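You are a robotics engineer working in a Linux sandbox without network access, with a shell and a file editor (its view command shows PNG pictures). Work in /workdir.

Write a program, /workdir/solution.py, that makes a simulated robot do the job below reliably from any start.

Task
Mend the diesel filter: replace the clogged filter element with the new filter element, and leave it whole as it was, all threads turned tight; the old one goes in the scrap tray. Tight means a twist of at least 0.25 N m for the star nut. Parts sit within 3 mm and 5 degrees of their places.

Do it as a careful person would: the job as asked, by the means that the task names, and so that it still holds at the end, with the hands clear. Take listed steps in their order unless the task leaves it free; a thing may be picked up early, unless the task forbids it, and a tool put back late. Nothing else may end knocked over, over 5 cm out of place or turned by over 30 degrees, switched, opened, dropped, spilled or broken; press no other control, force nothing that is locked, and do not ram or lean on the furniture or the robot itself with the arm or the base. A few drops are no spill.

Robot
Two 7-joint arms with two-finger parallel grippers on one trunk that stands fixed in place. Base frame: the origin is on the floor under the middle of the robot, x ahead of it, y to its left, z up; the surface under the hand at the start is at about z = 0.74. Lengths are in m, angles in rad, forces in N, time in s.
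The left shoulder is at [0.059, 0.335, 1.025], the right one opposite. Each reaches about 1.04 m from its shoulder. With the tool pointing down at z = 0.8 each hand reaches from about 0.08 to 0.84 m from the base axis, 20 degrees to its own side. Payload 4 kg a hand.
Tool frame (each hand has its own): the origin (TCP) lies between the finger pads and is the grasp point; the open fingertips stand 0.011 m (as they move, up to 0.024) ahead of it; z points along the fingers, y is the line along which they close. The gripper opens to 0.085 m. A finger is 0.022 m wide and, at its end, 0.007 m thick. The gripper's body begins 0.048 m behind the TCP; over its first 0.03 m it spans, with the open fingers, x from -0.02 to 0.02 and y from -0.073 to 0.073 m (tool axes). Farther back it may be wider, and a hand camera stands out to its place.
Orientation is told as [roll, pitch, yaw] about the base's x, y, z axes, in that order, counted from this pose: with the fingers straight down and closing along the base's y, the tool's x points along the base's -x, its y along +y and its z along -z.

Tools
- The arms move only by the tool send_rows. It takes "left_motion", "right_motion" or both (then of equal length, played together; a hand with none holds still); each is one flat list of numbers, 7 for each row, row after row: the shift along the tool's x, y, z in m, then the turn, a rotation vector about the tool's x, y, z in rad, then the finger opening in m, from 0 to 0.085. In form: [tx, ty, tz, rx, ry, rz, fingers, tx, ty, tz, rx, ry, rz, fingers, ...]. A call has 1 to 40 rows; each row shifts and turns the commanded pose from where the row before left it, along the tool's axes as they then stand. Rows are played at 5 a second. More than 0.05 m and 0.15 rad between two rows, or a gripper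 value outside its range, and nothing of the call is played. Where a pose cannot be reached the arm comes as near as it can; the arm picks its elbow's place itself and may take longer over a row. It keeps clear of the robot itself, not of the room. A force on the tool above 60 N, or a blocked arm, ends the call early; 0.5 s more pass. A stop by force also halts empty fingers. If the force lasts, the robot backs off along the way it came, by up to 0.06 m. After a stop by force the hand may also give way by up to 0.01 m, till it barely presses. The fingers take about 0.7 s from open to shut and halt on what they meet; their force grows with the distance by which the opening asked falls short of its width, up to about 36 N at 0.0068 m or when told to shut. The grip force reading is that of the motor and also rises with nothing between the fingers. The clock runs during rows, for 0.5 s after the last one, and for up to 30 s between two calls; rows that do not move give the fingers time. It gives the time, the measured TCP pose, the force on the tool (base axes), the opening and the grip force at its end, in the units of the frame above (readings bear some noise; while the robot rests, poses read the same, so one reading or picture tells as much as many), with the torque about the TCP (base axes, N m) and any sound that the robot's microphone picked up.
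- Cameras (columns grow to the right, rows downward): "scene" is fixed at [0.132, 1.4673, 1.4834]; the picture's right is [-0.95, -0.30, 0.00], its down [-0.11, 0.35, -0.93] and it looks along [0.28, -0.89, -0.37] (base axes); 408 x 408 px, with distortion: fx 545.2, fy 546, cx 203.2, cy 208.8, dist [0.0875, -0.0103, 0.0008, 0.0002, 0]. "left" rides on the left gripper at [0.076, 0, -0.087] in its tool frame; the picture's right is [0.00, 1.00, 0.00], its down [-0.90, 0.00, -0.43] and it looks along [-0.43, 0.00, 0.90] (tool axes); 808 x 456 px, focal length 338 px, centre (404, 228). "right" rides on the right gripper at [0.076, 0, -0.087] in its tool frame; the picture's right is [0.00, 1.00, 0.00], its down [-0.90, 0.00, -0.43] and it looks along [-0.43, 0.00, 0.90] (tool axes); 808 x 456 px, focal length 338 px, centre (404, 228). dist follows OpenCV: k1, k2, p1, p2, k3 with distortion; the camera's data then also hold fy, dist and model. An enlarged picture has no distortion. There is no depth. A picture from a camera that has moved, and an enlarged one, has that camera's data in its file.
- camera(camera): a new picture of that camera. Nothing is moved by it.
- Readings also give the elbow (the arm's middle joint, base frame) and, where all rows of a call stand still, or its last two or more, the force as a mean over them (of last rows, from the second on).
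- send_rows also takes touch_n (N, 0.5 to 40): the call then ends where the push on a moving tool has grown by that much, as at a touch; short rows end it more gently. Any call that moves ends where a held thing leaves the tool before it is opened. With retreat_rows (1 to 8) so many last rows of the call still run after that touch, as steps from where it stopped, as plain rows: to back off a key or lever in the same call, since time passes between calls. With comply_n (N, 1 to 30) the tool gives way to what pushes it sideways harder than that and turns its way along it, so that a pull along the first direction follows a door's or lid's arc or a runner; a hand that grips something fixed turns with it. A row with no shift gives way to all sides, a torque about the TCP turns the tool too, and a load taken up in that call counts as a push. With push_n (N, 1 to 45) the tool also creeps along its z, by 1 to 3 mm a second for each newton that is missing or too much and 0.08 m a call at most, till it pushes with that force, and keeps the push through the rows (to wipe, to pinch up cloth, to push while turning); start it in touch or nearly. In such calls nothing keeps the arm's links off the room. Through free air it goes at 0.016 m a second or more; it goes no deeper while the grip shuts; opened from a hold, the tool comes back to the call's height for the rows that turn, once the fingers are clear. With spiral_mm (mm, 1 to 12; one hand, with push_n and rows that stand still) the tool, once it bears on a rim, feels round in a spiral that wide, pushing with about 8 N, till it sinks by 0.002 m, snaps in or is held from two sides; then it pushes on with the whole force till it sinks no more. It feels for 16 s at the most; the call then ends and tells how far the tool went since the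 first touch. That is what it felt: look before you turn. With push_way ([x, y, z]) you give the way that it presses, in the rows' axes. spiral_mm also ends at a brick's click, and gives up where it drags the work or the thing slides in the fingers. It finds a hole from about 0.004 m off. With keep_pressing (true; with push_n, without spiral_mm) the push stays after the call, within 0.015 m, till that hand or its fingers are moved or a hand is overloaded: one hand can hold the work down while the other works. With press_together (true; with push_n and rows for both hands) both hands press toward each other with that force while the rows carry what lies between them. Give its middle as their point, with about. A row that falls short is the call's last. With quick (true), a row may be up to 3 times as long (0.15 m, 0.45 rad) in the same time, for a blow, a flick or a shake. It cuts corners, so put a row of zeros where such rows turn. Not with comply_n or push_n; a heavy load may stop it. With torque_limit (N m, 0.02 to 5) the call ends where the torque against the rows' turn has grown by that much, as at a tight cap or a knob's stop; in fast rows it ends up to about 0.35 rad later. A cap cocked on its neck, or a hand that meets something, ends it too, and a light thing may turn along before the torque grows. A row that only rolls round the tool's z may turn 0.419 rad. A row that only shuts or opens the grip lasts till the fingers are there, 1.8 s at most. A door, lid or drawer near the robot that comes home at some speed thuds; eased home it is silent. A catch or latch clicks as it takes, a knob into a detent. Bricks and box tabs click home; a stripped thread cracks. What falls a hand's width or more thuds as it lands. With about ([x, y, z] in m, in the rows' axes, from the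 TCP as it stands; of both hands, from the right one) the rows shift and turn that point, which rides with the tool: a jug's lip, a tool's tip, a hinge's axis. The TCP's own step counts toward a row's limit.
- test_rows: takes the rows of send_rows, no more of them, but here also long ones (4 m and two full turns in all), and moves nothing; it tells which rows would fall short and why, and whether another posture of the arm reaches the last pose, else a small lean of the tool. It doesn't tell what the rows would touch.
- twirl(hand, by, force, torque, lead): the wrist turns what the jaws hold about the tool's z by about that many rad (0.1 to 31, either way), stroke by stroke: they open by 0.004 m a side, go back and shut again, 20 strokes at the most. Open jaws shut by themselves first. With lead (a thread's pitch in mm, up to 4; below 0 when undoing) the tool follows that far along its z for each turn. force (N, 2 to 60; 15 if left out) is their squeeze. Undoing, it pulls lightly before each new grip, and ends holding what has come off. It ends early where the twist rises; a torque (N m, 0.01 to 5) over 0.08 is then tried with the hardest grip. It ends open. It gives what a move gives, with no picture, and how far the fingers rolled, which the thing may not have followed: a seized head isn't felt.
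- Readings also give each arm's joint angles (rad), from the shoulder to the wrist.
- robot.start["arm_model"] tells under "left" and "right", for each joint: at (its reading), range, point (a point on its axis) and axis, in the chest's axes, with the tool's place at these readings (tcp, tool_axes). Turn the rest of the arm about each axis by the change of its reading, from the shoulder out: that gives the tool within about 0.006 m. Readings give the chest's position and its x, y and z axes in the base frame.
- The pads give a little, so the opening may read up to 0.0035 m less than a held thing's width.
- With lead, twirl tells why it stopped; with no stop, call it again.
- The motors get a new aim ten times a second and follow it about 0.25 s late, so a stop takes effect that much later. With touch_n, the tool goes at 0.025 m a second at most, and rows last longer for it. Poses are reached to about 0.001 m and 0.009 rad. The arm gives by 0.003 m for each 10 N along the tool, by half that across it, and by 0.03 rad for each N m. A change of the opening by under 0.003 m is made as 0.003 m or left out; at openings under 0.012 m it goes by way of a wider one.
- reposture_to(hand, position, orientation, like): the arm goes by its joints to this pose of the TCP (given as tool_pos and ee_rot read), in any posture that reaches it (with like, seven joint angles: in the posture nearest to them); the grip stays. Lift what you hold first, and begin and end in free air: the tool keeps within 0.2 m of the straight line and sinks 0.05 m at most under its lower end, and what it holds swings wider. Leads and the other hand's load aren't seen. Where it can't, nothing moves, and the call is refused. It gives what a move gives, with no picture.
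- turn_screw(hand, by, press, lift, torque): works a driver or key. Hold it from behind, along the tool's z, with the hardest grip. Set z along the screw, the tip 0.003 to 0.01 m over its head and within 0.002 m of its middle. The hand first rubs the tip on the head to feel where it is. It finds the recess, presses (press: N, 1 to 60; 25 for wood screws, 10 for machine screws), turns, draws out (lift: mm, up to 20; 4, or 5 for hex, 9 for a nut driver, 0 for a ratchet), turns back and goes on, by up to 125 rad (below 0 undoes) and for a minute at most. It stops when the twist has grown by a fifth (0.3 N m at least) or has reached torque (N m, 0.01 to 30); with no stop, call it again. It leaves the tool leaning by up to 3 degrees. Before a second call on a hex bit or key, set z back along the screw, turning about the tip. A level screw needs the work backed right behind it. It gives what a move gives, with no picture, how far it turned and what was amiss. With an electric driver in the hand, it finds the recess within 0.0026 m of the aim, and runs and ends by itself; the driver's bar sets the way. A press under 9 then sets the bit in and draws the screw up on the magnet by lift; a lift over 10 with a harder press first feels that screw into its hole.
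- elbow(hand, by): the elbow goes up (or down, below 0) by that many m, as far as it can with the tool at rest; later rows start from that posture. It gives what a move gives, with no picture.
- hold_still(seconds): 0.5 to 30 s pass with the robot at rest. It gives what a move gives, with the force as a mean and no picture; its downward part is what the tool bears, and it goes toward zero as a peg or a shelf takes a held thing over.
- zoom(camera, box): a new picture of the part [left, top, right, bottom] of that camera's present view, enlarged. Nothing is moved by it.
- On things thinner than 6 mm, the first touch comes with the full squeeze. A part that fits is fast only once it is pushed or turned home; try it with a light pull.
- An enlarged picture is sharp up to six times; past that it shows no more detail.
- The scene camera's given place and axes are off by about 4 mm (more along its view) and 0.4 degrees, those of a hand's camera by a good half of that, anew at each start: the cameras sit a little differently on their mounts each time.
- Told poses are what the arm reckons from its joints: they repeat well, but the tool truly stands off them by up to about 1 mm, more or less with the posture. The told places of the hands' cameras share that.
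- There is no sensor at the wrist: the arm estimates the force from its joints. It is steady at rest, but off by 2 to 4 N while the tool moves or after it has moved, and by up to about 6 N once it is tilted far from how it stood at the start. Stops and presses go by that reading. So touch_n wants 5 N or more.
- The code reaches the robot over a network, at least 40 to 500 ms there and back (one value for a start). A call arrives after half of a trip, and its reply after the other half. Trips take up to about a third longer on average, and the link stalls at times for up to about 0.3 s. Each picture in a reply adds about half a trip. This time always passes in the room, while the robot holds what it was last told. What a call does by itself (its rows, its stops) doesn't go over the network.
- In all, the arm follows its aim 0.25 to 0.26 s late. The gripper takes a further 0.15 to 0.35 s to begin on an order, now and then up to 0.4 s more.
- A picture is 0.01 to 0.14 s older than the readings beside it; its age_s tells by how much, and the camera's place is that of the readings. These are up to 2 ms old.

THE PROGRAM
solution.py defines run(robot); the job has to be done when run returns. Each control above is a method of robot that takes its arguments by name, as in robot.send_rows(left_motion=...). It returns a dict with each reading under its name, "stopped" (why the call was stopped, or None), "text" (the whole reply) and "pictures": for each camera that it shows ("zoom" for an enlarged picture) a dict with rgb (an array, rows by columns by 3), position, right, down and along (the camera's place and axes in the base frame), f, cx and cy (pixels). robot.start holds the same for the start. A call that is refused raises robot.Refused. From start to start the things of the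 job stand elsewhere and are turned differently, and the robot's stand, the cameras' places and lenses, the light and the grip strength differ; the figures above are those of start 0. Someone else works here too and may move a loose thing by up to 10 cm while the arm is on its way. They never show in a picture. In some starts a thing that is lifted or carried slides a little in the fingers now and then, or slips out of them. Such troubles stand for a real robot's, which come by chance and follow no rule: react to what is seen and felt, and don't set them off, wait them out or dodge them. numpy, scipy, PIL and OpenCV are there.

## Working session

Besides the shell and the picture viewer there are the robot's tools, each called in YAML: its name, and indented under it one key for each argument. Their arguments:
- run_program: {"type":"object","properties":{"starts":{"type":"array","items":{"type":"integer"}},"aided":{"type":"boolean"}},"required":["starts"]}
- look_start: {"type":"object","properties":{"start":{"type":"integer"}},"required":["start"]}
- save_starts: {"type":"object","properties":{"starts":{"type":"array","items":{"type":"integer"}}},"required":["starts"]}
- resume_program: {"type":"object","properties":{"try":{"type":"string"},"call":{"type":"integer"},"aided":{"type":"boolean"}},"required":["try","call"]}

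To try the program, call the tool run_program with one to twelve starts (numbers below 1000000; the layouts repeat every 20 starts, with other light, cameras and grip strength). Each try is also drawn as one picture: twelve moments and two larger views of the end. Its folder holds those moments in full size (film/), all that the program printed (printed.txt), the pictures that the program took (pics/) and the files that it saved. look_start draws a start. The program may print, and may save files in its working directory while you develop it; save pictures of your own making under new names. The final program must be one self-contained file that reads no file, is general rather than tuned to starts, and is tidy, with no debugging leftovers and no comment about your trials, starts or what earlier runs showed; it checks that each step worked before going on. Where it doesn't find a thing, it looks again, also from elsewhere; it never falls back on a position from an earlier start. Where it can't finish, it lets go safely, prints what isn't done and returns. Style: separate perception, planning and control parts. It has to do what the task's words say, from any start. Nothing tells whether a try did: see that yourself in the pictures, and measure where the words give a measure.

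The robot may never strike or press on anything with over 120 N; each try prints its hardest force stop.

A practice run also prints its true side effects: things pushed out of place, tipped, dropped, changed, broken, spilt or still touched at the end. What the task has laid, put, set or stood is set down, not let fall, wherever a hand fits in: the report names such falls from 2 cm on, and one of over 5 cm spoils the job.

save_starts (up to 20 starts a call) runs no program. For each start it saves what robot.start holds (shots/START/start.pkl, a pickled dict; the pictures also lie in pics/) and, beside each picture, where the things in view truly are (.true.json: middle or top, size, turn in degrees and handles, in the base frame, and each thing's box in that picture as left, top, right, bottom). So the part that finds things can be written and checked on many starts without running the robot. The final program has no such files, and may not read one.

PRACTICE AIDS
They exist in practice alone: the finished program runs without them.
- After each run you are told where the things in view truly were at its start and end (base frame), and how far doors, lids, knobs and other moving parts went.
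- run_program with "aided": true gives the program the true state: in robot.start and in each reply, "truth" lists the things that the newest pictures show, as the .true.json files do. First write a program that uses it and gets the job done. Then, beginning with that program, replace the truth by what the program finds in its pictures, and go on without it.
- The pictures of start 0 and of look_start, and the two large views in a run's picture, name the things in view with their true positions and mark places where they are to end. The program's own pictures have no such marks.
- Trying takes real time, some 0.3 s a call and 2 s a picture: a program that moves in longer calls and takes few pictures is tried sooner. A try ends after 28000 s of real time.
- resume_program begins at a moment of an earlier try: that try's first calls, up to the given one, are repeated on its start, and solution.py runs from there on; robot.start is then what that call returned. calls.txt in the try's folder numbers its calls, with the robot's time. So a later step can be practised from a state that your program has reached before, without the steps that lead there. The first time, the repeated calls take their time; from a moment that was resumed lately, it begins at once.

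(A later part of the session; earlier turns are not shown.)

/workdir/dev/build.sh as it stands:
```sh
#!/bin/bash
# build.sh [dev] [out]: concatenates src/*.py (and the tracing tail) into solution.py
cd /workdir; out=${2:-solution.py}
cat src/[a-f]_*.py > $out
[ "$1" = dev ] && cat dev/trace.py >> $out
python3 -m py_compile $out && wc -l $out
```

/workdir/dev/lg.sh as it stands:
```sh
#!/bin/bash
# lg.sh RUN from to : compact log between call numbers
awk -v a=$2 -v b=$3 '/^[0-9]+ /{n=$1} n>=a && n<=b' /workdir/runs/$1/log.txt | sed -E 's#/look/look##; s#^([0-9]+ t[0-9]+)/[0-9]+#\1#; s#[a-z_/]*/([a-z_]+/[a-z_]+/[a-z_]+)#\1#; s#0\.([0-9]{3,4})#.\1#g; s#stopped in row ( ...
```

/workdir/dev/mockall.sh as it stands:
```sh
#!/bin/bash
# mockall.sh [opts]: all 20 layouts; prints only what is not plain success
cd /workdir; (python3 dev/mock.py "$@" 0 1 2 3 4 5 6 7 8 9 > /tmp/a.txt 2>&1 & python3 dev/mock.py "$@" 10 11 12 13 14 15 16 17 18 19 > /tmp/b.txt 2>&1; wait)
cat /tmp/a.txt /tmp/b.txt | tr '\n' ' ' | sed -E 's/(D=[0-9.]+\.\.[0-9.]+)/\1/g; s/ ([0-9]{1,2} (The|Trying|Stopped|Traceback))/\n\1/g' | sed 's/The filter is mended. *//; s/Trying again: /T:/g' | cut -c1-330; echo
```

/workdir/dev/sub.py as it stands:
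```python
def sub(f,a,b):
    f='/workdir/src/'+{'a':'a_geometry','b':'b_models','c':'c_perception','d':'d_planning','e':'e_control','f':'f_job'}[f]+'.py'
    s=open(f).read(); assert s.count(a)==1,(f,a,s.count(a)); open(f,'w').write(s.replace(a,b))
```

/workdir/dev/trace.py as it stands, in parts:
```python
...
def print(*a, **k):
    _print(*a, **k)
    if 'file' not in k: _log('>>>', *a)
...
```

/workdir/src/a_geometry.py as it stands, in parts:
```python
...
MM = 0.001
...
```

View /workdir/runs/033_start5005/film.png

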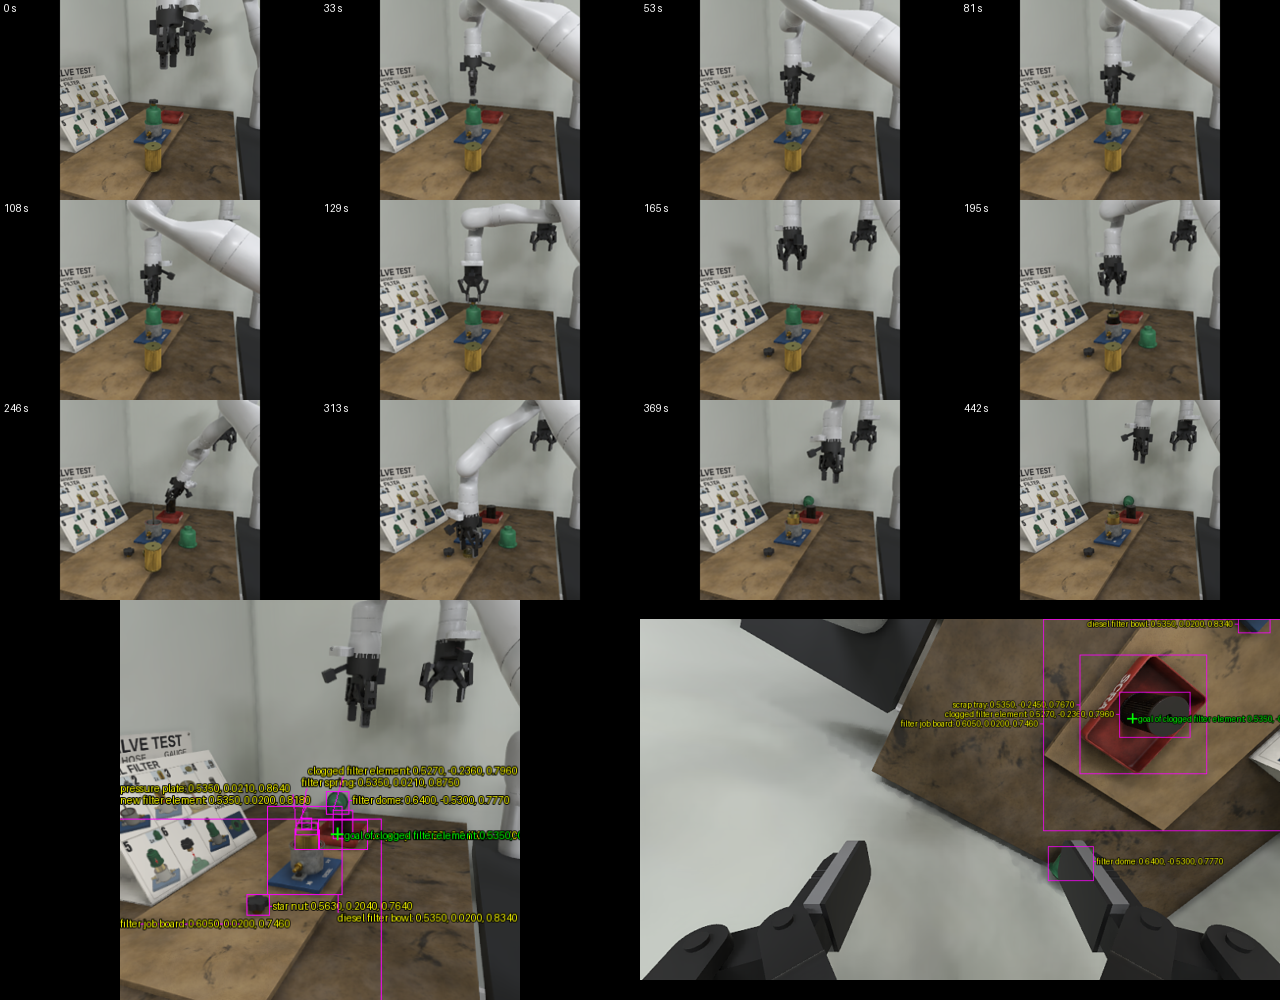

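```bash
cd /workdir; for r in 5005:166:176 5001:164:174 5000:164:174; do IFS=: read a b c <<< "$r"; echo == $a; dev/lg.sh 033_start$a $b $c 170; done
```

```text
== 5005
166 t339 hover_over/travel/move 7  p .3765 .0211 .9755 r 2.356 F 2.7 -1.5 -0.7 Mz 0.14 w .0696 j7 .148 j13 1.0 0.3
167 t340 approach/hover_over/set_fingers 1  p .3765 .0209 .9755 r 2.358 F 2.5 -0.1 -0.4 Mz 0.2 w .0536 j7 .145 j13 1.0 0.3
168 zoom #49 hover_over/sight/glance
  locate dome 0.1s .3761 .0199 .7414 yaw -11.1 lean 0.0 moved -0.1 0.1 0.6 m 97 
169 t342 grasp/travel/move 6  p .3764 .0214 .8699 r 2.358 F -0.1 -0.2 -0.9 Mz 0.06 w .0536 j7 .206 j13 1.0 0.3
170 t344 lower_round/lower_to/feel 8 {'touch_n': 6.0} p .3762 .0215 .8393 r 2.358 F 1.9 1.2 -0.5 Mz 0.1 w .0536 j7 .222 j13 1.0 0.3
171 zoom #50 pick/grasp/glance
  locate dome 0.1s .3760 .0202 .7400 yaw -11.1 lean 0.0 moved -0.1 0.2 -1.3 m 92 
172 t346 pick/grasp/move 2  p .3763 .0210 .8384 r 2.358 F 1.6 -0.6 0.0 Mz 0.12 w .0536 j7 .223 j13 1.0 0.3
173 t348 grasp/shut_on/set_fingers 1  p .3762 .0208 .8384 r 2.358 F 1.3 -1.0 -0.3 Mz 0.12 w .032 j7 .222 j13 1.0 0.3
174 t349 start_on_stud/pick/move 4  p .3765 .0212 .8588 r 2.358 F 2.0 -0.3 -3.7 Mz -0.18 w .032 j7 .209 j13 1.0 0.3
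175 t350 carry/travel/move 10  p .3767 .0204 .9757 r 2.358 F 2.4 0.0 0.2 Mz -0.04 w 0.0 j7 .138 j13 1.0 0.3 STOP3 the held thing left the tool
>>> Trying again: a part slipped out of the fingers.
176 t352 regroup/set_fingers 1  p .3767 .0203 .9758 r 2.358 F 2.1 0.1 -1.7 Mz 0.03 w .0848 j7 .138 j13 1.0 0.3
== 5001
164 t323 hover_over/travel/move 7  p .3758 .0194 .9742 r 2.353 F 0.5 1.5 -1.3 Mz 0.13 w .0689 j7 .159 j13 1.0 0.4
165 t324 approach/hover_over/set_fingers 1  p .3771 .0201 .9743 r 2.353 F 0.2 1.8 -0.9 Mz 0.16 w .054 j7 .161 j13 1.0 0.4
166 zoom #47 hover_over/sight/glance
  locate dome 0.1s .3774 .0189 .7410 yaw -11.4 lean 0.0 moved 0.1 -0.0 0.8 m 92 
167 t326 grasp/travel/move 6  p .3779 .0194 .8682 r 2.353 F -0.2 1.5 0.9 Mz 0.03 w .054 j7 0.23 j13 1.0 0.3
168 t329 lower_round/lower_to/feel 8 {'touch_n': 6.0} p .3775 .0193 .8384 r 2.353 F -0.9 0.8 1.1 Mz 0.18 w .0537 j7 .248 j13 1.0 0.3
169 zoom #48 pick/grasp/glance
  locate dome 0.1s .3769 .0191 .7397 yaw -11.4 lean 0.0 moved -0.5 0.2 -1.3 m 95 
170 t330 pick/grasp/move 2  p .3773 .0193 .8374 r 2.353 F -0.4 1.3 0.7 Mz 0.17 w .0537 j7 .248 j13 1.0 0.3
171 t332 grasp/shut_on/set_fingers 1  p .3770 .0190 .8375 r 2.353 F -0.7 1.8 0.6 Mz 0.08 w .0321 j7 .248 j13 1.0 0.3
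172 t333 start_on_stud/pick/move 4  p .3768 .0199 .8579 r 2.353 F 0.2 1.7 -2.9 Mz -0.14 w .0321 j7 .232 j13 1.0 0.3
173 t334 carry/travel/move 10  p .3762 .0195 1.0244 r 2.353 F 0.4 1.0 -0.6 Mz 0.05 w .0127 j7 .141 j13 1.0 0.4 heard: thud STOP5 the held thing left the tool
>>> Trying again: a part slipped out of the fingers.
174 t336 regroup/set_fingers 1  p .3762 .0194 1.0246 r 2.353 F 0.2 0.9 0.3 Mz 0.03 w .0853 j7 .141 j13 1.0 0.4
== 5000
164 zoom #47 hover_over/sight/glance
  locate dome 0.1s .4257 .0698 .7415 yaw -8.9 lean 0.0 moved 0.1 0.2 1.0 m 87 
165 t381 grasp/travel/move 6  p .4259 .0702 .8700 r 2.510 F -1.0 0.4 0.4 Mz 0.03 w .0531 j7 .241 j13 0.9 0.4
166 t384 lower_round/lower_to/feel 8 {'touch_n': 6.0} p .4254 .0697 .8402 r 2.510 F 0.9 -1.4 -1.7 Mz 0.02 w .0531 j7 .258 j13 0.8 0.3
167 zoom #48 pick/grasp/glance
  locate dome 0.1s .4256 .0699 .7399 yaw -8.9 lean 0.0 moved -0.2 0.1 -1.6 m 94 
168 t386 pick/grasp/move 2  p .4254 .0703 .8381 r 2.510 F 1.3 -0.7 -0.3 Mz -0.02 w .0531 j7 0.26 j13 0.8 0.3
169 t387 grasp/shut_on/set_fingers 1  p .4254 .0700 .8385 r 2.510 F 0.6 -1.2 0.0 Mz 0.01 w .0321 j7 0.26 j13 0.8 0.3
170 t389 start_on_stud/pick/move 4  p .4258 .0699 .8581 r 2.510 F -1.3 -1.6 -2.4 Mz 0.02 w .0321 j7 .243 j13 0.8 0.3
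171 t392 carry/travel/move 10  p .5872 .0696 1.0254 r 2.668 F -0.2 0.7 -1.8 Mz -0.13 w .0321 j7 .166 j13 0.6 0.4
172 zoom #49 enter_stud/sight_held/look
  locate dome 0.1s .5872 .0696 .9268 yaw 0.2 lean 0.3 moved -0.1 0.3 -0.1 m 75 
  locate dome 0.1s .5870 .0698 .9259 yaw 0.2 lean 0.6 moved -0.3 0.5 4.0 m 21 
  locate dome 0.1s NONE near .5874 .0693 .9169 
  locate dome 0.0s .5873 .0698 .9268 yaw 0.2 lean 0.1 moved 0.1 0.1 0.0 m 79 
  locate_held dome 0.3s .5873 .0698 .9268 yaw 0.2 lean 0.1 moved -0.1 0.5 -0.1 m 79 
173 t394 carry/travel/move 2  p .5871 .0695 1.0210 r 2.669 F 0.8 0.3 -1.5 Mz 0.0 w .0321 j7 .166 j13 0.6 0.4
174 t399 enter_stud/lower_to/feel 23 {'touch_n': 5.0} p .5866 .0693 .9314 r 2.670 F -0.8 0.3 -2.0 Mz -0.01 w .0321 j7 .204 j13 0.7 0.4
```

```bash
cd /workdir; grep -H "left the tool" runs/02[2378]*/log.txt runs/030*/log.txt runs/018*/log.txt runs/012*/log.txt | sed -E 's#runs/##; s#/log.txt:# #; s# r \S+ \S+ \S+ F.*stopped in# #; s#\(left hand\).*##' | cut -c1-170; cat dev/tw.py | head -30
```

```text
023_start35 76 t196/435 take_off/park/carry/travel/move 10  p 0.5835 0.2181 1.0145  row 6 
027_start47 135 t309/578 put_on/lower_to_seat/lower_to/feel 40 {'touch_n': 6.0} p 0.6327 0.1208 0.9665  row 8 
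028_start62 112 t250/423 scrap/carry/travel/move 12  p 0.5340 -0.0319 1.0137  row 3 
028_start65 130 t285/426 put_on/start_on_stud/enter_stud/carry/travel/move 12  p 0.5052 0.0903 1.0117  row 10 
028_start71 111 t239/397 scrap/pick/draw_off_stud/feel 30 {'touch_n': 12.0} p 0.6369 0.0708 0.8986  row 9 
030_start75 227 t498/684 fasten/start_on_stud/pick/grasp/approach/stand_up/travel/move 32  p 0.3863 -0.0330 0.7888  row 32 
030_start77 128 t282/434 put_on/start_on_stud/enter_stud/carry/travel/move 13  p 0.4745 0.3395 0.9751  row 4 
018_start6 171 t379/1179 put_on/start_on_stud/enter_stud/carry/travel/move 11  p 0.3747 0.1527 0.9943  row 4 
012_start4 80 t202/816 take_off/park/carry/travel/move 19  p 0.4625 0.0245 0.9589  row 16 
import re,sys,glob
for d in sorted(sum([glob.glob(f'/workdir/runs/{a}*') for a in sys.argv[1:]],[])):
    L=open(d+'/log.txt').read().split('\n'); held=None; fin=None; bowl=[]; free=[]; tw=[]; rel=None; on=False; fz=[]; first=None
    for i,l in enumerate(L):
        if 'fasten/start_on_stud/enter_stud/sight_held' in l: on=True; held=None
        m=re.match(r' +T star nut \S+ \S+ (\S+) (\S+)',l)
        if m and on:
            if held is None: held=float(m[2])
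            fin=float(m[2])
        m=re.match(r' +T filter bowl \S+ \S+ \S+ (\S+)',l)
        if m: bowl=(bowl if on else [])+[float(m[1])]
        m=re.search(r' F \S+ \S+ (\S+) Mz (\S+)',l)
        if m and 'screw_stroke/turn_nut' in l: free.append(m[2]+'*'*('stopped' in l))
        if m and 'tighten/turn_nut' in l: tw.append(m[2])
        if m and 'fasten/release' in l: rel=m[2]
    if held is not None: print(d.split('/')[-1].replace('start',''),'past %.0f'%((held-fin+(bowl[-1]-bowl[0])+180)%360-180),'bowl %.0f'%(bowl[-1]-bowl[0]),'| free',*free[-4:],'| tw',*tw,'| rel',rel)
```

```bash
cd /workdir; cat > /tmp/sl.py <<'EOF'
import re,glob,collections
C=collections.Counter()
for f in sorted(glob.glob('runs/0[123]*/log.txt')):
    run=f.split('/')[1]
    if int(run[:3])<18: continue
    t=0; out=[]
    for l in open(f):
        m=re.match(r'\d+ t(\d+)/',l)
        if m: t=m[1]
        m=re.match(r' +locate_held (\D+) [\d.]+s .* lean ([\d.]+) moved (\S+) (\S+) (\S+)',l)
        if m:
            C[m[1]]+=1
            if abs(float(m[5]))>2.5 or abs(float(m[3]))>2.5 or abs(float(m[4]))>2.5: out.append(f'{m[1].split()[0][:5]}@{t} L{m[2]} {m[3]},{m[4]},{m[5]}')
        if 'left the tool' in l: out.append(f'OUT@{t}')
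    if out and run[:3] not in ('029','031','032'): print(run.replace('start',''),'; '.join(out))
print(C)
EOF
python3 /tmp/sl.py | cut -c1-260
```

```text
018_1 star@405 L0.3 1.1,-6.1,-0.7
018_6 OUT@379
023_32 star@171 L0.2 -1.0,-2.7,-0.1
023_33 press@322 L2.8 0.9,-1.2,-3.2
023_35 OUT@196
023_37 new@275 L1.1 -0.8,1.5,-2.7
027_31 star@156 L0.2 -1.0,-2.8,0.1
027_47 OUT@309; star@420 L0.1 -1.3,0.1,2.8
028_62 OUT@250
028_65 OUT@285
028_71 star@153 L21.4 0.3,-5.4,1.6; OUT@239
030_72 press@338 L2.0 1.1,-2.5,2.6
030_74 star@163 L0.2 -1.5,-2.8,0.6
030_75 OUT@498
030_76 sprin@460 L0.3 -6.8,3.2,-11.7; sprin@471 L0.3 -4.6,3.1,-10.5; sprin@532 L3.2 -4.3,0.6,-8.9
030_77 OUT@282
033_5000 star@434 L4.4 -1.2,1.4,-13.0
033_5001 OUT@334
033_5002 OUT@340
033_5003 OUT@340; star@476 L0.2 -1.2,-1.0,2.9
033_5005 OUT@350
033_5011 star@400 L0.2 -1.9,4.3,2.9
Counter({'pressure plate': 170, 'dome': 167, 'star nut': 156, 'new element': 86, 'clogged element': 85, 'spring': 17})
```

```bash
cd /workdir; n=$(grep -n "locate_held star nut" runs/033_start5000/log.txt | tail -1 | cut -d: -f1); sed -n "$((n-12)),$((n+12))p" runs/033_start5000/log.txt | sed -E 's#[a-z_/]*/([a-z_]+/[a-z_]+/[a-z_]+)#\1#' | cut -c1-200; for r in 028_start61 028_start63 028_start66 027_start42; do grep -E "put_on/start_on_stud/pick/move" runs/$r/log.txt | tail -1 | cut -c1-140; done
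```

```text
186 t420/577 grasp/travel/move 6  p 0.6246 0.2482 0.8599 r -0.002 -0.002 -0.944 F 1.1 0.8 -1.5 Mz 0.09 w 0.0624 j7 -1.836 j13 0.6 0.9
187 t425/580 lower_round/lower_to/feel 20 {'touch_n': 6.0} p 0.6249 0.2480 0.7815 r -0.002 0.000 -0.944 F 1.4 0.4 0.0 Mz 0.1 w 0.0624 j7 -1.775 j13 0.6 0.9
188 zoom #54 glance/look/look
      locate star nut 0.6s 0.6262 0.2495 0.7521 yaw -72.3 lean 0.0 moved -0.1 0.3 0.1 m 54 
189 t427/583 pick/grasp/move 2  p 0.6250 0.2479 0.7820 r -0.002 -0.002 -0.944 F 1.5 0.5 0.0 Mz 0.11 w 0.0624 j7 -1.775 j13 0.6 0.9
190 t430/587 grasp/shut_on/set_fingers 1  p 0.6246 0.2482 0.7820 r -0.002 0.000 -0.944 F 1.2 0.1 -0.3 Mz 0.03 w 0.0396 j7 -1.775 j13 0.6 0.9
191 t431/589 start_on_stud/pick/move 4  p 0.6253 0.2484 0.8020 r -0.002 0.000 -0.944 F -1.2 1.1 -2.6 Mz -0.01 w 0.0396 j7 -1.791 j13 0.6 0.9
192 t434/592 carry/travel/move 11  p 0.5848 0.0688 0.9645 r -0.002 -0.005 -1.129 F -1.6 0.6 -1.3 Mz 0.07 w 0.0396 j7 -2.073 j13 0.9 0.9
193 zoom #55 enter_stud/sight_held/look
      locate star nut 0.3s NONE near 0.5859 0.0693 0.9346 
      locate star nut 0.3s NONE near 0.5859 0.0693 0.9296 
      locate star nut 0.3s 0.5847 0.0707 0.9216 yaw -82.9 lean 4.4 moved -1.2 1.4 -3.0 m 44 
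      locate_held star nut 0.9s 0.5847 0.0707 0.9216 yaw -82.9 lean 4.4 moved -1.2 1.4 -13.0 m 44 
194 t437/596 carry/travel/move 2  p 0.5842 0.0700 0.9646 r 0.012 -0.079 -1.127 F -1.4 0.2 -0.3 Mz -0.06 w 0.0396 j7 -2.025 j13 0.9 0.9
195 t439/600 enter_stud/lower_to/feel 7 {'touch_n': 5.0} p 0.5841 0.0702 0.9563 r 0.014 -0.078 -1.127 F -1.2 -1.2 1.8 Mz 0.18 w 0.0396 j7 -2.018 j13 0.9 0.9 stopped in row 6 (left hand): the force on 
196 camera #56 filter_in_place/look/look
      share blue 0.95 0.56
197 t445/620 fasten/turn_nut/roll 15  p 0.5851 0.0709 0.9546 r -0.070 -0.030 0.127 F -3.1 -0.9 -1.1 Mz 0.11 w 0.0399 j7 2.049 j13 -0.0 -1.2
198 t447/625 fasten/thread_holds/feel 5 {'touch_n': 5.0} p 0.5852 0.0709 0.9546 r -0.070 -0.030 0.124 F -3.6 -0.8 -0.9 Mz 0.1 w 0.0399 j7 2.053 j13 -0.0 -1.2 stopped in row 4 (left hand): the force on
199 t448/629 fasten/thread_holds/move 2  p 0.5851 0.0709 0.9546 r -0.070 -0.033 0.131 F -4.9 -2.4 -1.6 Mz 0.02 w 0.0399 j7 2.044 j13 -0.0 -1.2
200 t450/633 screw_stroke/grip_nut/set_fingers 1  p 0.5851 0.0709 0.9546 r -0.070 -0.033 0.129 F -0.8 -0.1 -0.1 Mz 0.05 w 0.0615 j7 2.046 j13 -0.0 -1.2
201 t456/636 screw_stroke/grip_nut/roll 13  p 0.5860 0.0703 0.9554 r 0.024 -0.080 -1.115 F -1.4 -0.1 -1.8 Mz 0.06 w 0.0615 j7 -1.941 j13 1.0 1.1
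202 zoom #57 glance/look/look
      locate star nut 0.6s 0.5861 0.0698 0.9121 yaw -82.8 lean 0.2 moved 0.1 0.3 -1.3 m 53 
203 t458/639 screw_stroke/grip_nut/move 2  p 0.5853 0.0710 0.9423 r 0.024 -0.080 -1.121 F -0.7 0.5 -1.0 Mz 0.07 w 0.0615 j7 -1.925 j13 1.0 1.1
172 t344/530 put_on/start_on_stud/pick/move 4  p 0.5863 0.2203 0.8699 r 0.000 -0.005 2.925 F -0.2 -0.1 -2.2 Mz -0.03 w 0.032 j7 0.323
176 t374/577 put_on/start_on_stud/pick/move 4  p 0.3742 0.1505 0.8578 r 0.000 0.000 2.614 F -0.1 -0.2 -2.5 Mz -0.36 w 0.0321 j7 0.244
170 t406/694 put_on/start_on_stud/pick/move 4  p 0.3743 0.1501 0.8575 r 0.002 0.005 2.606 F -1.3 -0.8 -3.2 Mz 0.0 w 0.032 j7 0.325
```

```bash
cd /workdir/dev; rm -rf old8; cp -r ../src old8; cat > /tmp/ed.py <<'EOF'
from sub import sub
sub('b','''    seat=69 * MM, grip_height=98 * MM, grip_width=31.5 * MM, mouth=72 * MM,
''','''    seat=69 * MM, grip_height=56 * MM, grip_width=67 * MM, clearance=22 * MM, mouth=72 * MM,
''')
sub('b','''waists=(48, 30), grip_width=67 * MM)''','''waists=(48, 30))''')
EOF
PYTHONPATH=. python3 /tmp/ed.py; cd ..; grep -n "DOME\|dome" dev/mock.py | cut -c1-200; dev/build.sh dev; dev/mockall.sh | cut -c1-200
```

```text
7:PARTS={p.name:p for p in (BOARD,TRAY,BOWL,OLD_ELEMENT,NEW_ELEMENT,PLATE,DOME,NUT,SPRING)}
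20:        f=at_height(s.P[DOME].p,.752); s.P[BOWL]=Pose(f); s.P[BOARD]=Pose(f+[.07,0,-.012])
21:        for P in (OLD_ELEMENT,PLATE,DOME,NUT): s.P[P]=Pose(f+P.seat*UP,s.P[P].R if P in s.P else np.eye(3))
44:            for P in (NUT,DOME,PLATE,OLD_ELEMENT,NEW_ELEMENT):
62:            c=[P for P in (NEW_ELEMENT,NUT,DOME,PLATE) if P is not s.held and flat_distance(s.P[P].p,s.P[BOWL].p)>.05]; P=c and c[s.rng.integers(len(c))]
90:                    for Q in (NEW_ELEMENT,OLD_ELEMENT,NUT,DOME,PLATE):
132:    ok=all(np.linalg.norm(W.P[P].p-f-P.seat*UP)<.002 for P in (NEW_ELEMENT,PLATE,DOME,NUT)) and abs(W.P[OLD_ELEMENT].p[2]-.756)<1e-3
1998 solution.py
0 ok=True twist=0.61 sim=555 calls=[255, 67] cpu=11 D=0.459..0.715
1 ok=True twist=0.55 sim=557 calls=[254, 67] cpu=11 D=0.438..0.714
2 ok=True twist=0.55 sim=543 calls=[249, 68] cpu=12 D=0.429..0.713
3 ok=True twist=0.50 sim=542 calls=[246, 66] cpu=11 D=0.418..0.714
4 ok=True twist=0.61 sim=541 calls=[248, 66] cpu=12 D=0.467..0.723
5 ok=True twist=0.61 sim=546 calls=[248, 66] cpu=12 D=0.420..0.713
6 ok=True twist=0.50 sim=541 calls=[246, 66] cpu=11 D=0.446..0.713
7 ok=True twist=0.66 sim=549 calls=[256, 67] cpu=11 D=0.431..0.715
8 ok=True twist=0.72 sim=548 calls=[252, 68] cpu=10 D=0.420..0.684
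9 ok=True twist=0.61 sim=543 calls=[252, 69] cpu=11 D=0.458..0.715
10 ok=True twist=0.50 sim=543 calls=[246, 68] cpu=11 D=0.458..0.715
11 ok=True twist=0.50 sim=541 calls=[246, 66] cpu=13 D=0.471..0.715
12 ok=True twist=0.61 sim=551 calls=[255, 67] cpu=13 D=0.461..0.724
13 ok=True twist=0.72 sim=547 calls=[252, 66] cpu=12 D=0.505..0.715
14 ok=True twist=0.55 sim=543 calls=[247, 66] cpu=12 D=0.513..0.715
15 ok=True twist=0.61 sim=543 calls=[248, 66] cpu=12 D=0.430..0.713
16 ok=True twist=0.55 sim=543 calls=[249, 68] cpu=11 D=0.486..0.715
17 ok=True twist=0.50 sim=540 calls=[244, 66] cpu=10 D=0.419..0.684
18 ok=True twist=0.66 sim=554 calls=[256, 69] cpu=11 D=0.398..0.715
19 ok=True twist=0.61 sim=554 calls=[257, 67] cpu=10 D=0.445..0.713 
```

run_program:
  starts: [41,44,47,49,52,58,63,75]
  aided: true

```text
start 41: the program ran to its end; ended at 538 s after 256 calls; force stops 0; side effects: none; picture: runs/034_start41/film.png
truly, at the start (base frame, m): new filter element middle [0.476, 0.278, 0.792], turned -151.0 degrees; filter dome middle [0.535, 0.02, 0.863], turned -90.0 degrees; star nut middle [0.535, 0.02, 0.918], turned -90.0 degrees; filter scrap top [0.535, -0.245, 0.756], turned -90.0 degrees; diesel filter bowl middle [0.535, 0.02, 0.834], turned -90.0 degrees
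truly, at the end (base frame, m): filter dome middle [0.535, 0.022, 0.863], turned -89.0 degrees; star nut middle [0.536, 0.021, 0.918], turned -1.0 degrees; clogged filter element middle [0.54, -0.237, 0.796], turned -107.0 degrees; filter scrap top [0.535, -0.245, 0.756], turned -90.0 degrees; scrap tray middle [0.535, -0.245, 0.767], turned -90.0 degrees; diesel filter bowl middle [0.536, 0.021, 0.834], turned -89.0 degrees; filter job board middle [0.605, 0.02, 0.746], turned -90.0 degrees
The filter is mended.

start 44: the program ran to its end; ended at 554 s after 250 calls; force stops 0; side effects: none; picture: runs/034_start44/film.png
truly, at the start (base frame, m): new filter element middle [0.58, 0.223, 0.792], turned 7.0 degrees; filter dome middle [0.635, 0.02, 0.863], turned -90.0 degrees; star nut middle [0.635, 0.02, 0.918], turned -90.0 degrees; filter scrap top [0.635, -0.245, 0.756], turned -90.0 degrees; diesel filter bowl middle [0.635, 0.02, 0.834], turned -90.0 degrees; scrap tray middle [0.635, -0.245, 0.767], turned -90.0 degrees
truly, at the end (base frame, m): filter dome middle [0.637, 0.021, 0.863], turned -95.0 degrees; star nut middle [0.638, 0.021, 0.918], turned 38.0 degrees; clogged filter element middle [0.64, -0.237, 0.796], turned -105.0 degrees; filter scrap top [0.635, -0.245, 0.756], turned -90.0 degrees; diesel filter bowl middle [0.638, 0.021, 0.834], turned -92.0 degrees; scrap tray middle [0.635, -0.245, 0.767], turned -90.0 degrees; filter job board middle [0.705, 0.02, 0.746], turned -90.0 degrees
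The filter is mended.

start 47: the program ran to its end; ended at 598 s after 259 calls; force stops 0; side effects: none; picture: runs/034_start47/film.png
truly, at the start (base frame, m): new filter element middle [0.609, 0.276, 0.792], turned -80.0 degrees; filter dome middle [0.635, 0.12, 0.863], turned -90.0 degrees; star nut middle [0.635, 0.119, 0.918], turned -90.0 degrees; filter scrap top [0.635, -0.145, 0.756], turned -90.0 degrees
truly, at the end (base frame, m): filter dome middle [0.636, 0.119, 0.863], turned -90.0 degrees; star nut middle [0.636, 0.12, 0.918], turned 47.0 degrees; clogged filter element middle [0.641, -0.144, 0.796], turned -110.0 degrees; filter scrap top [0.635, -0.145, 0.756], turned -90.0 degrees; scrap tray middle [0.635, -0.145, 0.767], turned -90.0 degrees; diesel filter bowl middle [0.635, 0.119, 0.834], turned -90.0 degrees; filter job board middle [0.705, 0.12, 0.746], turned -90.0 degrees
The filter is mended.

start 49: the program ran to its end; ended at 554 s after 253 calls; force stops 0; side effects: none; picture: runs/034_start49/film.png
truly, at the start (base frame, m): new filter element middle [0.544, 0.329, 0.792], turned -35.0 degrees; filter dome middle [0.585, 0.07, 0.863], turned -90.0 degrees; star nut middle [0.585, 0.069, 0.918], turned -90.0 degrees; filter scrap top [0.585, -0.195, 0.756], turned -90.0 degrees; scrap tray middle [0.585, -0.195, 0.767], turned -90.0 degrees; diesel filter bowl middle [0.585, 0.07, 0.834], turned -90.0 degrees
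truly, at the end (base frame, m): filter dome middle [0.585, 0.068, 0.863], turned -90.0 degrees; star nut middle [0.586, 0.069, 0.918], turned 5.0 degrees; clogged filter element middle [0.59, -0.188, 0.796], turned -108.0 degrees; filter scrap top [0.585, -0.196, 0.756], turned -90.0 degrees; scrap tray middle [0.585, -0.196, 0.767], turned -90.0 degrees; diesel filter bowl middle [0.585, 0.069, 0.834], turned -90.0 degrees; filter job board middle [0.655, 0.069, 0.746], turned -90.0 degrees
The filter is mended.

start 52: the program ran to its end; ended at 568 s after 264 calls; force stops 0; side effects: none; picture: runs/034_start52/film.png
truly, at the start (base frame, m): new filter element middle [0.64, 0.31, 0.792], turned 180.0 degrees; filter dome middle [0.635, 0.02, 0.863], turned -90.0 degrees; star nut middle [0.635, 0.02, 0.918], turned -90.0 degrees; filter scrap top [0.635, -0.245, 0.756], turned -90.0 degrees; scrap tray middle [0.635, -0.245, 0.767], turned -90.0 degrees; diesel filter bowl middle [0.635, 0.02, 0.834], turned -90.0 degrees
truly, at the end (base frame, m): filter dome middle [0.635, 0.019, 0.863], turned -90.0 degrees; star nut middle [0.636, 0.02, 0.918], turned 39.0 degrees; clogged filter element middle [0.625, -0.235, 0.796], turned -107.0 degrees; filter scrap top [0.635, -0.245, 0.756], turned -90.0 degrees; diesel filter bowl middle [0.635, 0.02, 0.834], turned -90.0 degrees; scrap tray middle [0.635, -0.245, 0.767], turned -90.0 degrees; filter job board middle [0.705, 0.02, 0.746], turned -90.0 degrees
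Trying again: the new element isn't between the fingers.
The filter is mended.

start 58: the program ran to its end; ended at 563 s after 265 calls; force stops 0; side effects: none; picture: runs/034_start58/film.png
truly, at the start (base frame, m): new filter element middle [0.589, 0.23, 0.792], turned 152.0 degrees; filter dome middle [0.585, 0.07, 0.863], turned -90.0 degrees; star nut middle [0.585, 0.069, 0.918], turned -90.0 degrees; filter scrap top [0.585, -0.195, 0.756], turned -90.0 degrees; diesel filter bowl middle [0.585, 0.07, 0.834], turned -90.0 degrees
truly, at the end (base frame, m): filter dome middle [0.584, 0.07, 0.863], turned -101.0 degrees; star nut middle [0.585, 0.07, 0.918], turned 40.0 degrees; clogged filter element middle [0.587, -0.187, 0.796], turned -108.0 degrees; filter scrap top [0.585, -0.195, 0.756], turned -90.0 degrees; scrap tray middle [0.585, -0.195, 0.767], turned -90.0 degrees; diesel filter bowl middle [0.584, 0.069, 0.834], turned -90.0 degrees; filter job board middle [0.655, 0.07, 0.746], turned -90.0 degrees
Trying again: the dome isn't between the fingers.
The filter is mended.

start 63: the program ran to its end; ended at 542 s after 249 calls; force stops 0; side effects: none; picture: runs/034_start63/film.png
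truly, at the start (base frame, m): new filter element middle [0.45, 0.252, 0.792], turned -79.0 degrees; filter dome middle [0.535, 0.02, 0.863], turned -90.0 degrees; star nut middle [0.535, 0.019, 0.918], turned -90.0 degrees; filter scrap top [0.535, -0.245, 0.756], turned -90.0 degrees; scrap tray middle [0.535, -0.245, 0.767], turned -90.0 degrees; diesel filter bowl middle [0.535, 0.02, 0.834], turned -90.0 degrees
truly, at the end (base frame, m): filter dome middle [0.537, 0.019, 0.863], turned -90.0 degrees; star nut middle [0.537, 0.019, 0.918], turned 34.0 degrees; clogged filter element middle [0.542, -0.246, 0.796], turned -107.0 degrees; filter scrap top [0.535, -0.245, 0.756], turned -90.0 degrees; scrap tray middle [0.535, -0.245, 0.767], turned -90.0 degrees; diesel filter bowl middle [0.537, 0.019, 0.834], turned -90.0 degrees; filter job board middle [0.605, 0.02, 0.746], turned -90.0 degrees
The filter is mended.

start 75: the program ran to its end; ended at 545 s after 246 calls; force stops 0; side effects: none; picture: runs/034_start75/film.png
truly, at the start (base frame, m): new filter element middle [0.45, 0.202, 0.792], turned -20.0 degrees; filter dome middle [0.535, 0.02, 0.863], turned -90.0 degrees; star nut middle [0.535, 0.019, 0.918], turned -90.0 degrees; filter scrap top [0.535, -0.245, 0.756], turned -90.0 degrees; scrap tray middle [0.535, -0.245, 0.767], turned -90.0 degrees; diesel filter bowl middle [0.535, 0.02, 0.834], turned -90.0 degrees
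truly, at the end (base frame, m): filter dome middle [0.536, 0.02, 0.863], turned -98.0 degrees; star nut middle [0.536, 0.02, 0.918], turned 32.0 degrees; clogged filter element middle [0.536, -0.242, 0.796], turned -106.0 degrees; filter scrap top [0.536, -0.245, 0.756], turned -90.0 degrees; scrap tray middle [0.536, -0.245, 0.767], turned -90.0 degrees; diesel filter bowl middle [0.536, 0.02, 0.834], turned -90.0 degrees; filter job board middle [0.606, 0.02, 0.746], turned -90.0 degrees
The filter is mended.
```

```bash
cd /workdir; for d in runs/034*; do echo "== $d"; grep -E -B0 "^ +locate(_held)? dome" $d/log.txt | grep -E "locate_held|NONE|err" | sed -E 's/ *locate(_held)? dome \S+ /\1 /; s/\S+ \S+ \S+ yaw \S+ //; s/moved \S+ \S+ \S+ //; s/near.*//' | tr '\n' ';' | cut -c1-700; echo; done; python3 dev/tw.py 034 | cut -c1-170
```

```text
== runs/034_start41
 lean 0.0 m 77 err 0.1 0.2 -0.5; lean 0.0 m 53 err -0.2 -0.0 -0.9; lean 0.3 m 50 err -0.8 -0.1 -0.3; lean 3.0 m 10 err -1.3 0.4 -1.0; NONE ; lean 0.3 m 49 err -0.8 -0.1 -0.3;_held lean 0.3 m 49 err -0.8 -0.1 -0.3; lean 0.0 m 103 err -1.1 0.5 -0.6; lean 0.0 m 98 err -0.5 0.4 0.5; lean 0.0 m 83 err -1.0 0.3 -0.6; lean 0.1 m 52 err 0.3 -0.0 -0.9; lean 2.7 m 19 err -0.4 0.5 -1.6; NONE ; lean 0.3 m 47 err 0.3 0.2 -0.9;_held lean 0.3 m 47 err 0.3 0.2 -0.9; lean 0.0 m 77 err 0.3 0.4 -0.3;

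== runs/034_start44
 lean 0.0 m 84 err 1.5 1.4 0.3; lean 0.0 m 53 err 1.7 1.4 -0.4; lean 0.4 m 57 err 1.1 1.3 0.1; NONE ; NONE ; lean 0.0 m 36 err 1.0 1.1 0.5;_held lean 0.0 m 36 err 1.0 1.1 0.5; lean 0.0 m 109 err 1.0 1.3 0.0; lean 0.0 m 103 err 1.2 1.6 0.5; lean 0.0 m 80 err 1.0 1.4 -0.4; lean 0.6 m 55 err 1.6 0.3 0.0; NONE ; NONE ; lean 0.2 m 35 err 1.4 0.4 0.3;_held lean 0.2 m 35 err 1.4 0.4 0.3; lean 0.0 m 86 err 1.6 1.2 0.2;

== runs/034_start47
 lean 0.0 m 81 err 1.3 -0.5 0.7; lean 0.0 m 62 err 1.0 -0.0 -0.1; lean 0.3 m 65 err 1.5 -0.3 -0.2; lean 2.3 m 18 err 0.8 -0.1 -0.6; NONE ; lean 0.1 m 63 err 1.4 -0.3 -0.0;_held lean 0.1 m 63 err 1.4 -0.3 -0.0; lean 0.0 m 100 err 1.0 -0.2 0.2; lean 0.0 m 104 err 1.3 -0.6 1.1; lean 0.0 m 79 err 0.9 -0.4 0.0; lean 0.4 m 54 err 0.8 -0.7 0.7; lean 1.7 m 21 err 0.2 -0.3 -0.3; NONE ; lean 0.2 m 53 err 0.7 -0.5 0.7;_held lean 0.2 m 53 err 0.7 -0.5 0.7; lean 0.0 m 81 err 0.6 -0.5 0.5;

== runs/034_start49
 lean 0.0 m 73 err 0.6 -1.2 0.6; lean 0.0 m 56 err 0.7 -1.2 0.1; lean 0.2 m 55 err 0.9 -1.0 0.5; lean 3.1 m 16 err 0.1 -0.6 -0.2; NONE ; lean 0.3 m 50 err 0.8 -0.9 0.5;_held lean 0.3 m 50 err 0.8 -0.9 0.5; lean 0.0 m 91 err 0.3 -0.9 0.2; lean 0.0 m 100 err 0.6 -0.9 1.5; lean 0.0 m 74 err 0.4 -0.4 0.2; lean 0.3 m 54 err 0.8 -1.7 0.4; lean 1.5 m 17 err 0.3 -1.3 -0.9; NONE ; lean 0.1 m 36 err 1.0 -1.3 0.3;_held lean 0.1 m 36 err 1.0 -1.3 0.3; lean 0.0 m 73 err 0.6 -1.0 0.5;

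== runs/034_start52
 lean 0.0 m 84 err 0.5 -0.5 0.3; lean 0.0 m 53 err 1.2 -0.5 -0.0; lean 0.1 m 52 err 1.4 -0.4 0.4; lean 2.4 m 15 err 0.8 -0.1 -0.1; NONE ; lean 0.2 m 47 err 1.4 -0.2 0.3;_held lean 0.2 m 47 err 1.4 -0.2 0.3; lean 0.0 m 106 err 1.2 -0.9 0.4; lean 0.0 m 97 err 0.7 -1.4 1.2; lean 0.0 m 90 err 1.3 -0.6 -0.2; lean 0.1 m 51 err 1.1 -1.0 -0.2; lean 2.4 m 16 err 0.4 -0.5 -1.1; NONE ; lean 0.3 m 40 err 1.3 -0.7 -0.1;_held lean 0.3 m 40 err 1.3 -0.7 -0.1; lean 0.0 m 75 err 0.5 -0.7 0.4;

== runs/034_start58
 lean 0.0 m 77 err -0.5 -1.5 0.2; lean 0.0 m 53 err -0.7 -1.6 -0.3; lean 0.2 m 52 err -0.5 -1.9 -0.5; lean 1.4 m 21 err -0.7 -1.7 -0.8; NONE ; lean 0.2 m 51 err -0.5 -1.7 -0.5;_held lean 0.2 m 51 err -0.5 -1.7 -0.5; lean 0.0 m 103 err -0.8 -1.8 -0.1; lean 0.0 m 96 err -0.7 -1.8 0.9; NONE ; NONE ; lean 0.0 m 95 err -0.1 -0.6 -0.2; lean 63.7 m 24 err -14.9 16.7 38.0; lean 99.9 m 21 err 27.3 -24.5 41.6; lean 0.0 m 104 err -0.5 -0.5 -0.1; lean 0.0 m 102 err -0.5 -0.5 -0.1; lean 0.0 m 98 err -0.6 -1.1 1.0; lean 0.0 m 74 err -1.1 -1.0 -0.3; lean 0.3 m 52 err -0.6 -1.7 0.4; lean 2.0 m 17 err -1.0 -1.2 -0.5; NONE ; lean 0.3 m 49 err -0.6 -1.7 0.5;_held lean 0.3 m 49 err -0.6 -1.7 0.5; lean 0.0 m 76 

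== runs/034_start63
 lean 0.0 m 77 err 1.2 -0.2 0.1; lean 0.0 m 54 err 1.0 -0.0 -0.2; lean 0.6 m 52 err 0.7 -0.2 -0.5; lean 0.7 m 13 err 0.4 0.3 -2.9; NONE ; lean 0.3 m 47 err 0.6 -0.0 -0.3;_held lean 0.3 m 47 err 0.6 -0.0 -0.3; lean 0.0 m 111 err 0.7 0.6 -0.1; lean 0.0 m 100 err 1.0 -0.2 1.1; lean 0.0 m 73 err 0.8 0.4 -0.6; lean 0.6 m 49 err 1.3 -0.1 -0.5; NONE ; NONE ; lean 0.2 m 34 err 1.3 0.2 -0.2;_held lean 0.2 m 34 err 1.3 0.2 -0.2; lean 0.0 m 80 err 0.5 0.1 0.0;

== runs/034_start75
 lean 0.0 m 79 err 1.8 0.8 0.7; lean 0.0 m 49 err 1.8 0.8 0.1; NONE ; lean 0.1 m 62 err 1.8 0.3 0.8; lean 0.4 m 22 err 1.7 0.3 -0.3; lean 0.2 m 58 err 1.7 0.4 0.8;_held lean 0.2 m 58 err 1.7 0.4 0.8; lean 0.0 m 107 err 1.9 0.4 0.4; lean 0.0 m 104 err 1.8 0.3 1.3; lean 0.0 m 84 err 1.9 0.6 0.0; lean 0.1 m 58 err 1.2 1.1 0.6; NONE ; NONE ; lean 0.3 m 48 err 1.1 1.0 0.8;_held lean 0.3 m 48 err 1.1 1.0 0.8; lean 0.0 m 77 err 1.2 0.7 0.6;

034_41 past 20 bowl 1 | free 0.02 0.0 0.06 -0.1* | tw 0.32 0.39 0.37 0.73 0.6 | rel -0.08
034_44 past 20 bowl -2 | free 0.26 0.27 0.06 -0.19* | tw 0.55 0.56 0.79 0.6 0.81 0.76 | rel 0.2
034_47 past 20 bowl 0 | free -0.06 0.14* -0.01 -0.29* | tw 0.13 0.07 -0.03 0.05 0.34 0.04 0.27 0.52 0.44 0.66 0.8 | rel 0.01
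034_49 past 19 bowl 0 | free -0.04 -0.09 0.09 0.19* | tw 0.27 0.31 0.43 0.23 0.35 0.56 0.63 | rel 0.02
034_52 past 20 bowl 0 | free 0.51 0.53 0.28 -0.01* | tw 0.72 0.92 1.17 | rel 0.4
034_58 past 20 bowl 0 | free 0.05 0.12 0.09 0.18* | tw 0.46 0.3 0.45 0.52 0.44 0.72 0.83 | rel 0.32
034_63 past 21 bowl 0 | free 0.18 0.07 0.08 -0.36* | tw 0.27 0.62 0.56 0.82 0.94 | rel 0.18
034_75 past 23 bowl 0 | free 0.15 0.16 0.11 -0.44* | tw 0.52 0.55 0.75 0.7 | rel 0.01
```

```bash
cd /workdir; for r in 034_start58 034_start52; do n=$(grep -n ">>> Trying" runs/$r/log.txt | head -1 | cut -d: -f1); echo == $r; sed -n "$((n-12)),$((n+3))p" runs/$r/log.txt | sed -E 's#[a-z_/]*/([a-z_]+/[a-z_]+/[a-z_]+)#\1#; s# r \S+ \S+ # r #' | cut -c1-160; done; grep -n "dome" -B1 runs/034_start58/log.txt | grep -E "zoom|camera" | cut -c1-120
```

```text
== 034_start58
163 t337/620 sight_stud/travel/move 2  p 0.5845 0.0682 0.9946 r 2.663 F 0.8 0.1 -0.5 Mz 0.05 w 0.0688 j7 0.227 j13 0.7 0.5
164 zoom #46 sight_filter/look/look
      locate filter bowl 0.5s 0.5845 0.0682 0.7526 yaw -0.5 lean 0.0 moved 0.1 -0.0 0.6 m 214 err -0.5 -1.8 0.6
165 t340/623 hover_over/travel/move 8  p 0.4244 0.2001 0.9748 r 2.780 F 1.7 0.2 -0.6 Mz 0.13 w 0.0688 j7 0.223 j13 0.8 0.6
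166 t341/623 approach/hover_over/set_fingers 1  p 0.4246 0.2000 0.9748 r 2.780 F 1.7 0.3 -0.6 Mz 0.13 w 0.0849 j7 0.223 j13 0.8 0.6
167 zoom #47 glance/look/look
      locate dome 0.2s 0.4243 0.1992 0.7409 yaw 6.3 lean 0.0 moved 0.1 0.0 0.9 m 96 err -0.7 -1.8 0.9
168 t344/626 grasp/travel/move 6  p 0.4237 0.1997 0.8602 r 2.780 F 0.3 0.4 -0.1 Mz 0.07 w 0.0849 j7 0.372 j13 0.7 0.6
169 t347/628 lower_round/lower_to/feel 16 {'touch_n': 6.0} p 0.4239 0.2001 0.7970 r 2.780 F 1.5 1.1 0.6 Mz 0.2 w 0.0849 j7 0.483 j13 0.7 0.5
170 zoom #48 glance/look/look
      T dome 0.397 0.284 0.74 -83.0 0
      locate dome 0.2s NONE near 0.4243 0.1992 0.7409 
>>> Trying again: the dome isn't between the fingers.
171 t349/630 regroup/wait hold_still {'seconds': 1.0} p 0.4239 0.1999 0.7973 r 2.780 F 1.5 1.1 0.5 Mz 0.2 w 0.0849 j7 0.483 j13 0.7 0.5
172 t352/632 regroup/rise_to/move 8  p 0.4244 0.2005 0.9708 r 2.780 F -0.1 0.8 -1.0 Mz -0.02 w 0.0849 j7 0.239 j13 0.8 0.7
173 t354/633 sight_stud/travel/move 8  p 0.5845 0.0676 0.9952 r 2.668 F -0.9 -1.5 -0.5 Mz 0.04 w 0.0849 j7 0.23 j13 0.7 0.6
== 034_start52
      locate clogged element 0.2s 0.6261 -0.2343 0.7551 yaw -16.7 lean 0.0 moved 1.0 0.2 0.2 m 93 err 1.1 0.7 -0.9
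118 t277/523 sight_stud/travel/move 30  p 0.6266 0.0247 1.0171 r 2.644 F -1.3 -1.1 0.5 Mz 0.35 w 0.078 j7 0.079 j13 0.6 0.3
119 zoom #32 sight_filter/look/look
      locate filter bowl 0.4s 0.6354 0.0197 0.7526 yaw -0.3 lean 0.0 moved -0.0 -0.3 0.6 m 201 err 0.4 -0.3 0.6
120 t280/526 hover_over/travel/move 11  p 0.6377 0.3083 0.9747 r 3.096 F -0.1 -2.9 -0.4 Mz 0.35 w 0.078 j7 0.176 j13 0.2 0.4
121 zoom #33 glance/look/look
      locate new element 0.1s 0.6409 0.3099 0.7517 yaw -0.0 lean 0.0 moved 1.4 2.0 -0.3 m 88 err 0.9 -0.1 -0.3
122 t282/530 grasp/travel/move 6  p 0.6385 0.3100 0.8663 r 3.105 F 1.5 -0.3 -0.2 Mz 0.43 w 0.078 j7 0.201 j13 0.2 0.4
123 t285/531 lower_round/lower_to/feel 8 {'touch_n': 6.0} p 0.6387 0.3104 0.8365 r 3.103 F -1.8 -1.9 -0.5 Mz 0.71 w 0.078 j7 0.222 j13 0.2 0.4
124 zoom #34 glance/look/look
      T new element 0.696 0.245 0.752 173.0 0
      locate new element 0.0s NONE near 0.6409 0.3099 0.7520 
>>> Trying again: the new element isn't between the fingers.
125 t286/532 regroup/set_fingers 1  p 0.6389 0.3104 0.8370 r 3.103 F -2.2 -2.1 -0.6 Mz 0.71 w 0.0852 j7 0.222 j13 0.2 0.4
126 t288/533 regroup/wait hold_still {'seconds': 1.0} p 0.6389 0.3104 0.8370 r 3.103 F -1.9 -2.1 -0.5 Mz 0.73 w 0.0852 j7 0.222 j13 0.2 0.4
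127 t290/534 regroup/rise_to/move 7  p 0.6385 0.3102 0.9700 r 3.103 F 0.2 -2.0 1.3 Mz 0.5 w 0.0852 j7 0.168 j13 0.2 0.4
107-69 zoom #17 take_off/put_aside/pick/grasp/approach/hover_over/sight/glance/look/look
111-72 zoom #18 take_off/put_aside/pick/grasp/glance/look/look
117-77 zoom #19 take_off/put_aside/park/set_down/sight_held/look
128-82 zoom #20 take_off/put_aside/park/sight/glance/look/look
275-167 zoom #47 put_on/start_on_stud/pick/grasp/approach/hover_over/sight/glance/look/look
279-170 zoom #48 put_on/start_on_stud/pick/grasp/glance/look/look
289-176 zoom #50 put_on/start_on_stud/pick/grasp/approach/hover_over/sight/glance/look/look
291-177 camera #51 put_on/start_on_stud/pick/grasp/approach/hover_over/sight/scan/look/look
295-178 zoom #52 put_on/start_on_stud/pick/grasp/approach/hover_over/sight/scan/look/look
299-180 zoom #53 put_on/start_on_stud/pick/grasp/approach/hover_over/sight/glance/look/look
303-183 zoom #54 put_on/start_on_stud/pick/grasp/glance/look/look
309-188 zoom #55 put_on/start_on_stud/enter_stud/sight_held/look
318-191 camera #56 put_on/start_on_stud/filter_in_place/look/look
324-195 zoom #57 put_on/sight/glance/look/look
374-227 zoom #65 fasten/screw_stroke/grip_nut/glance/look/look
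```

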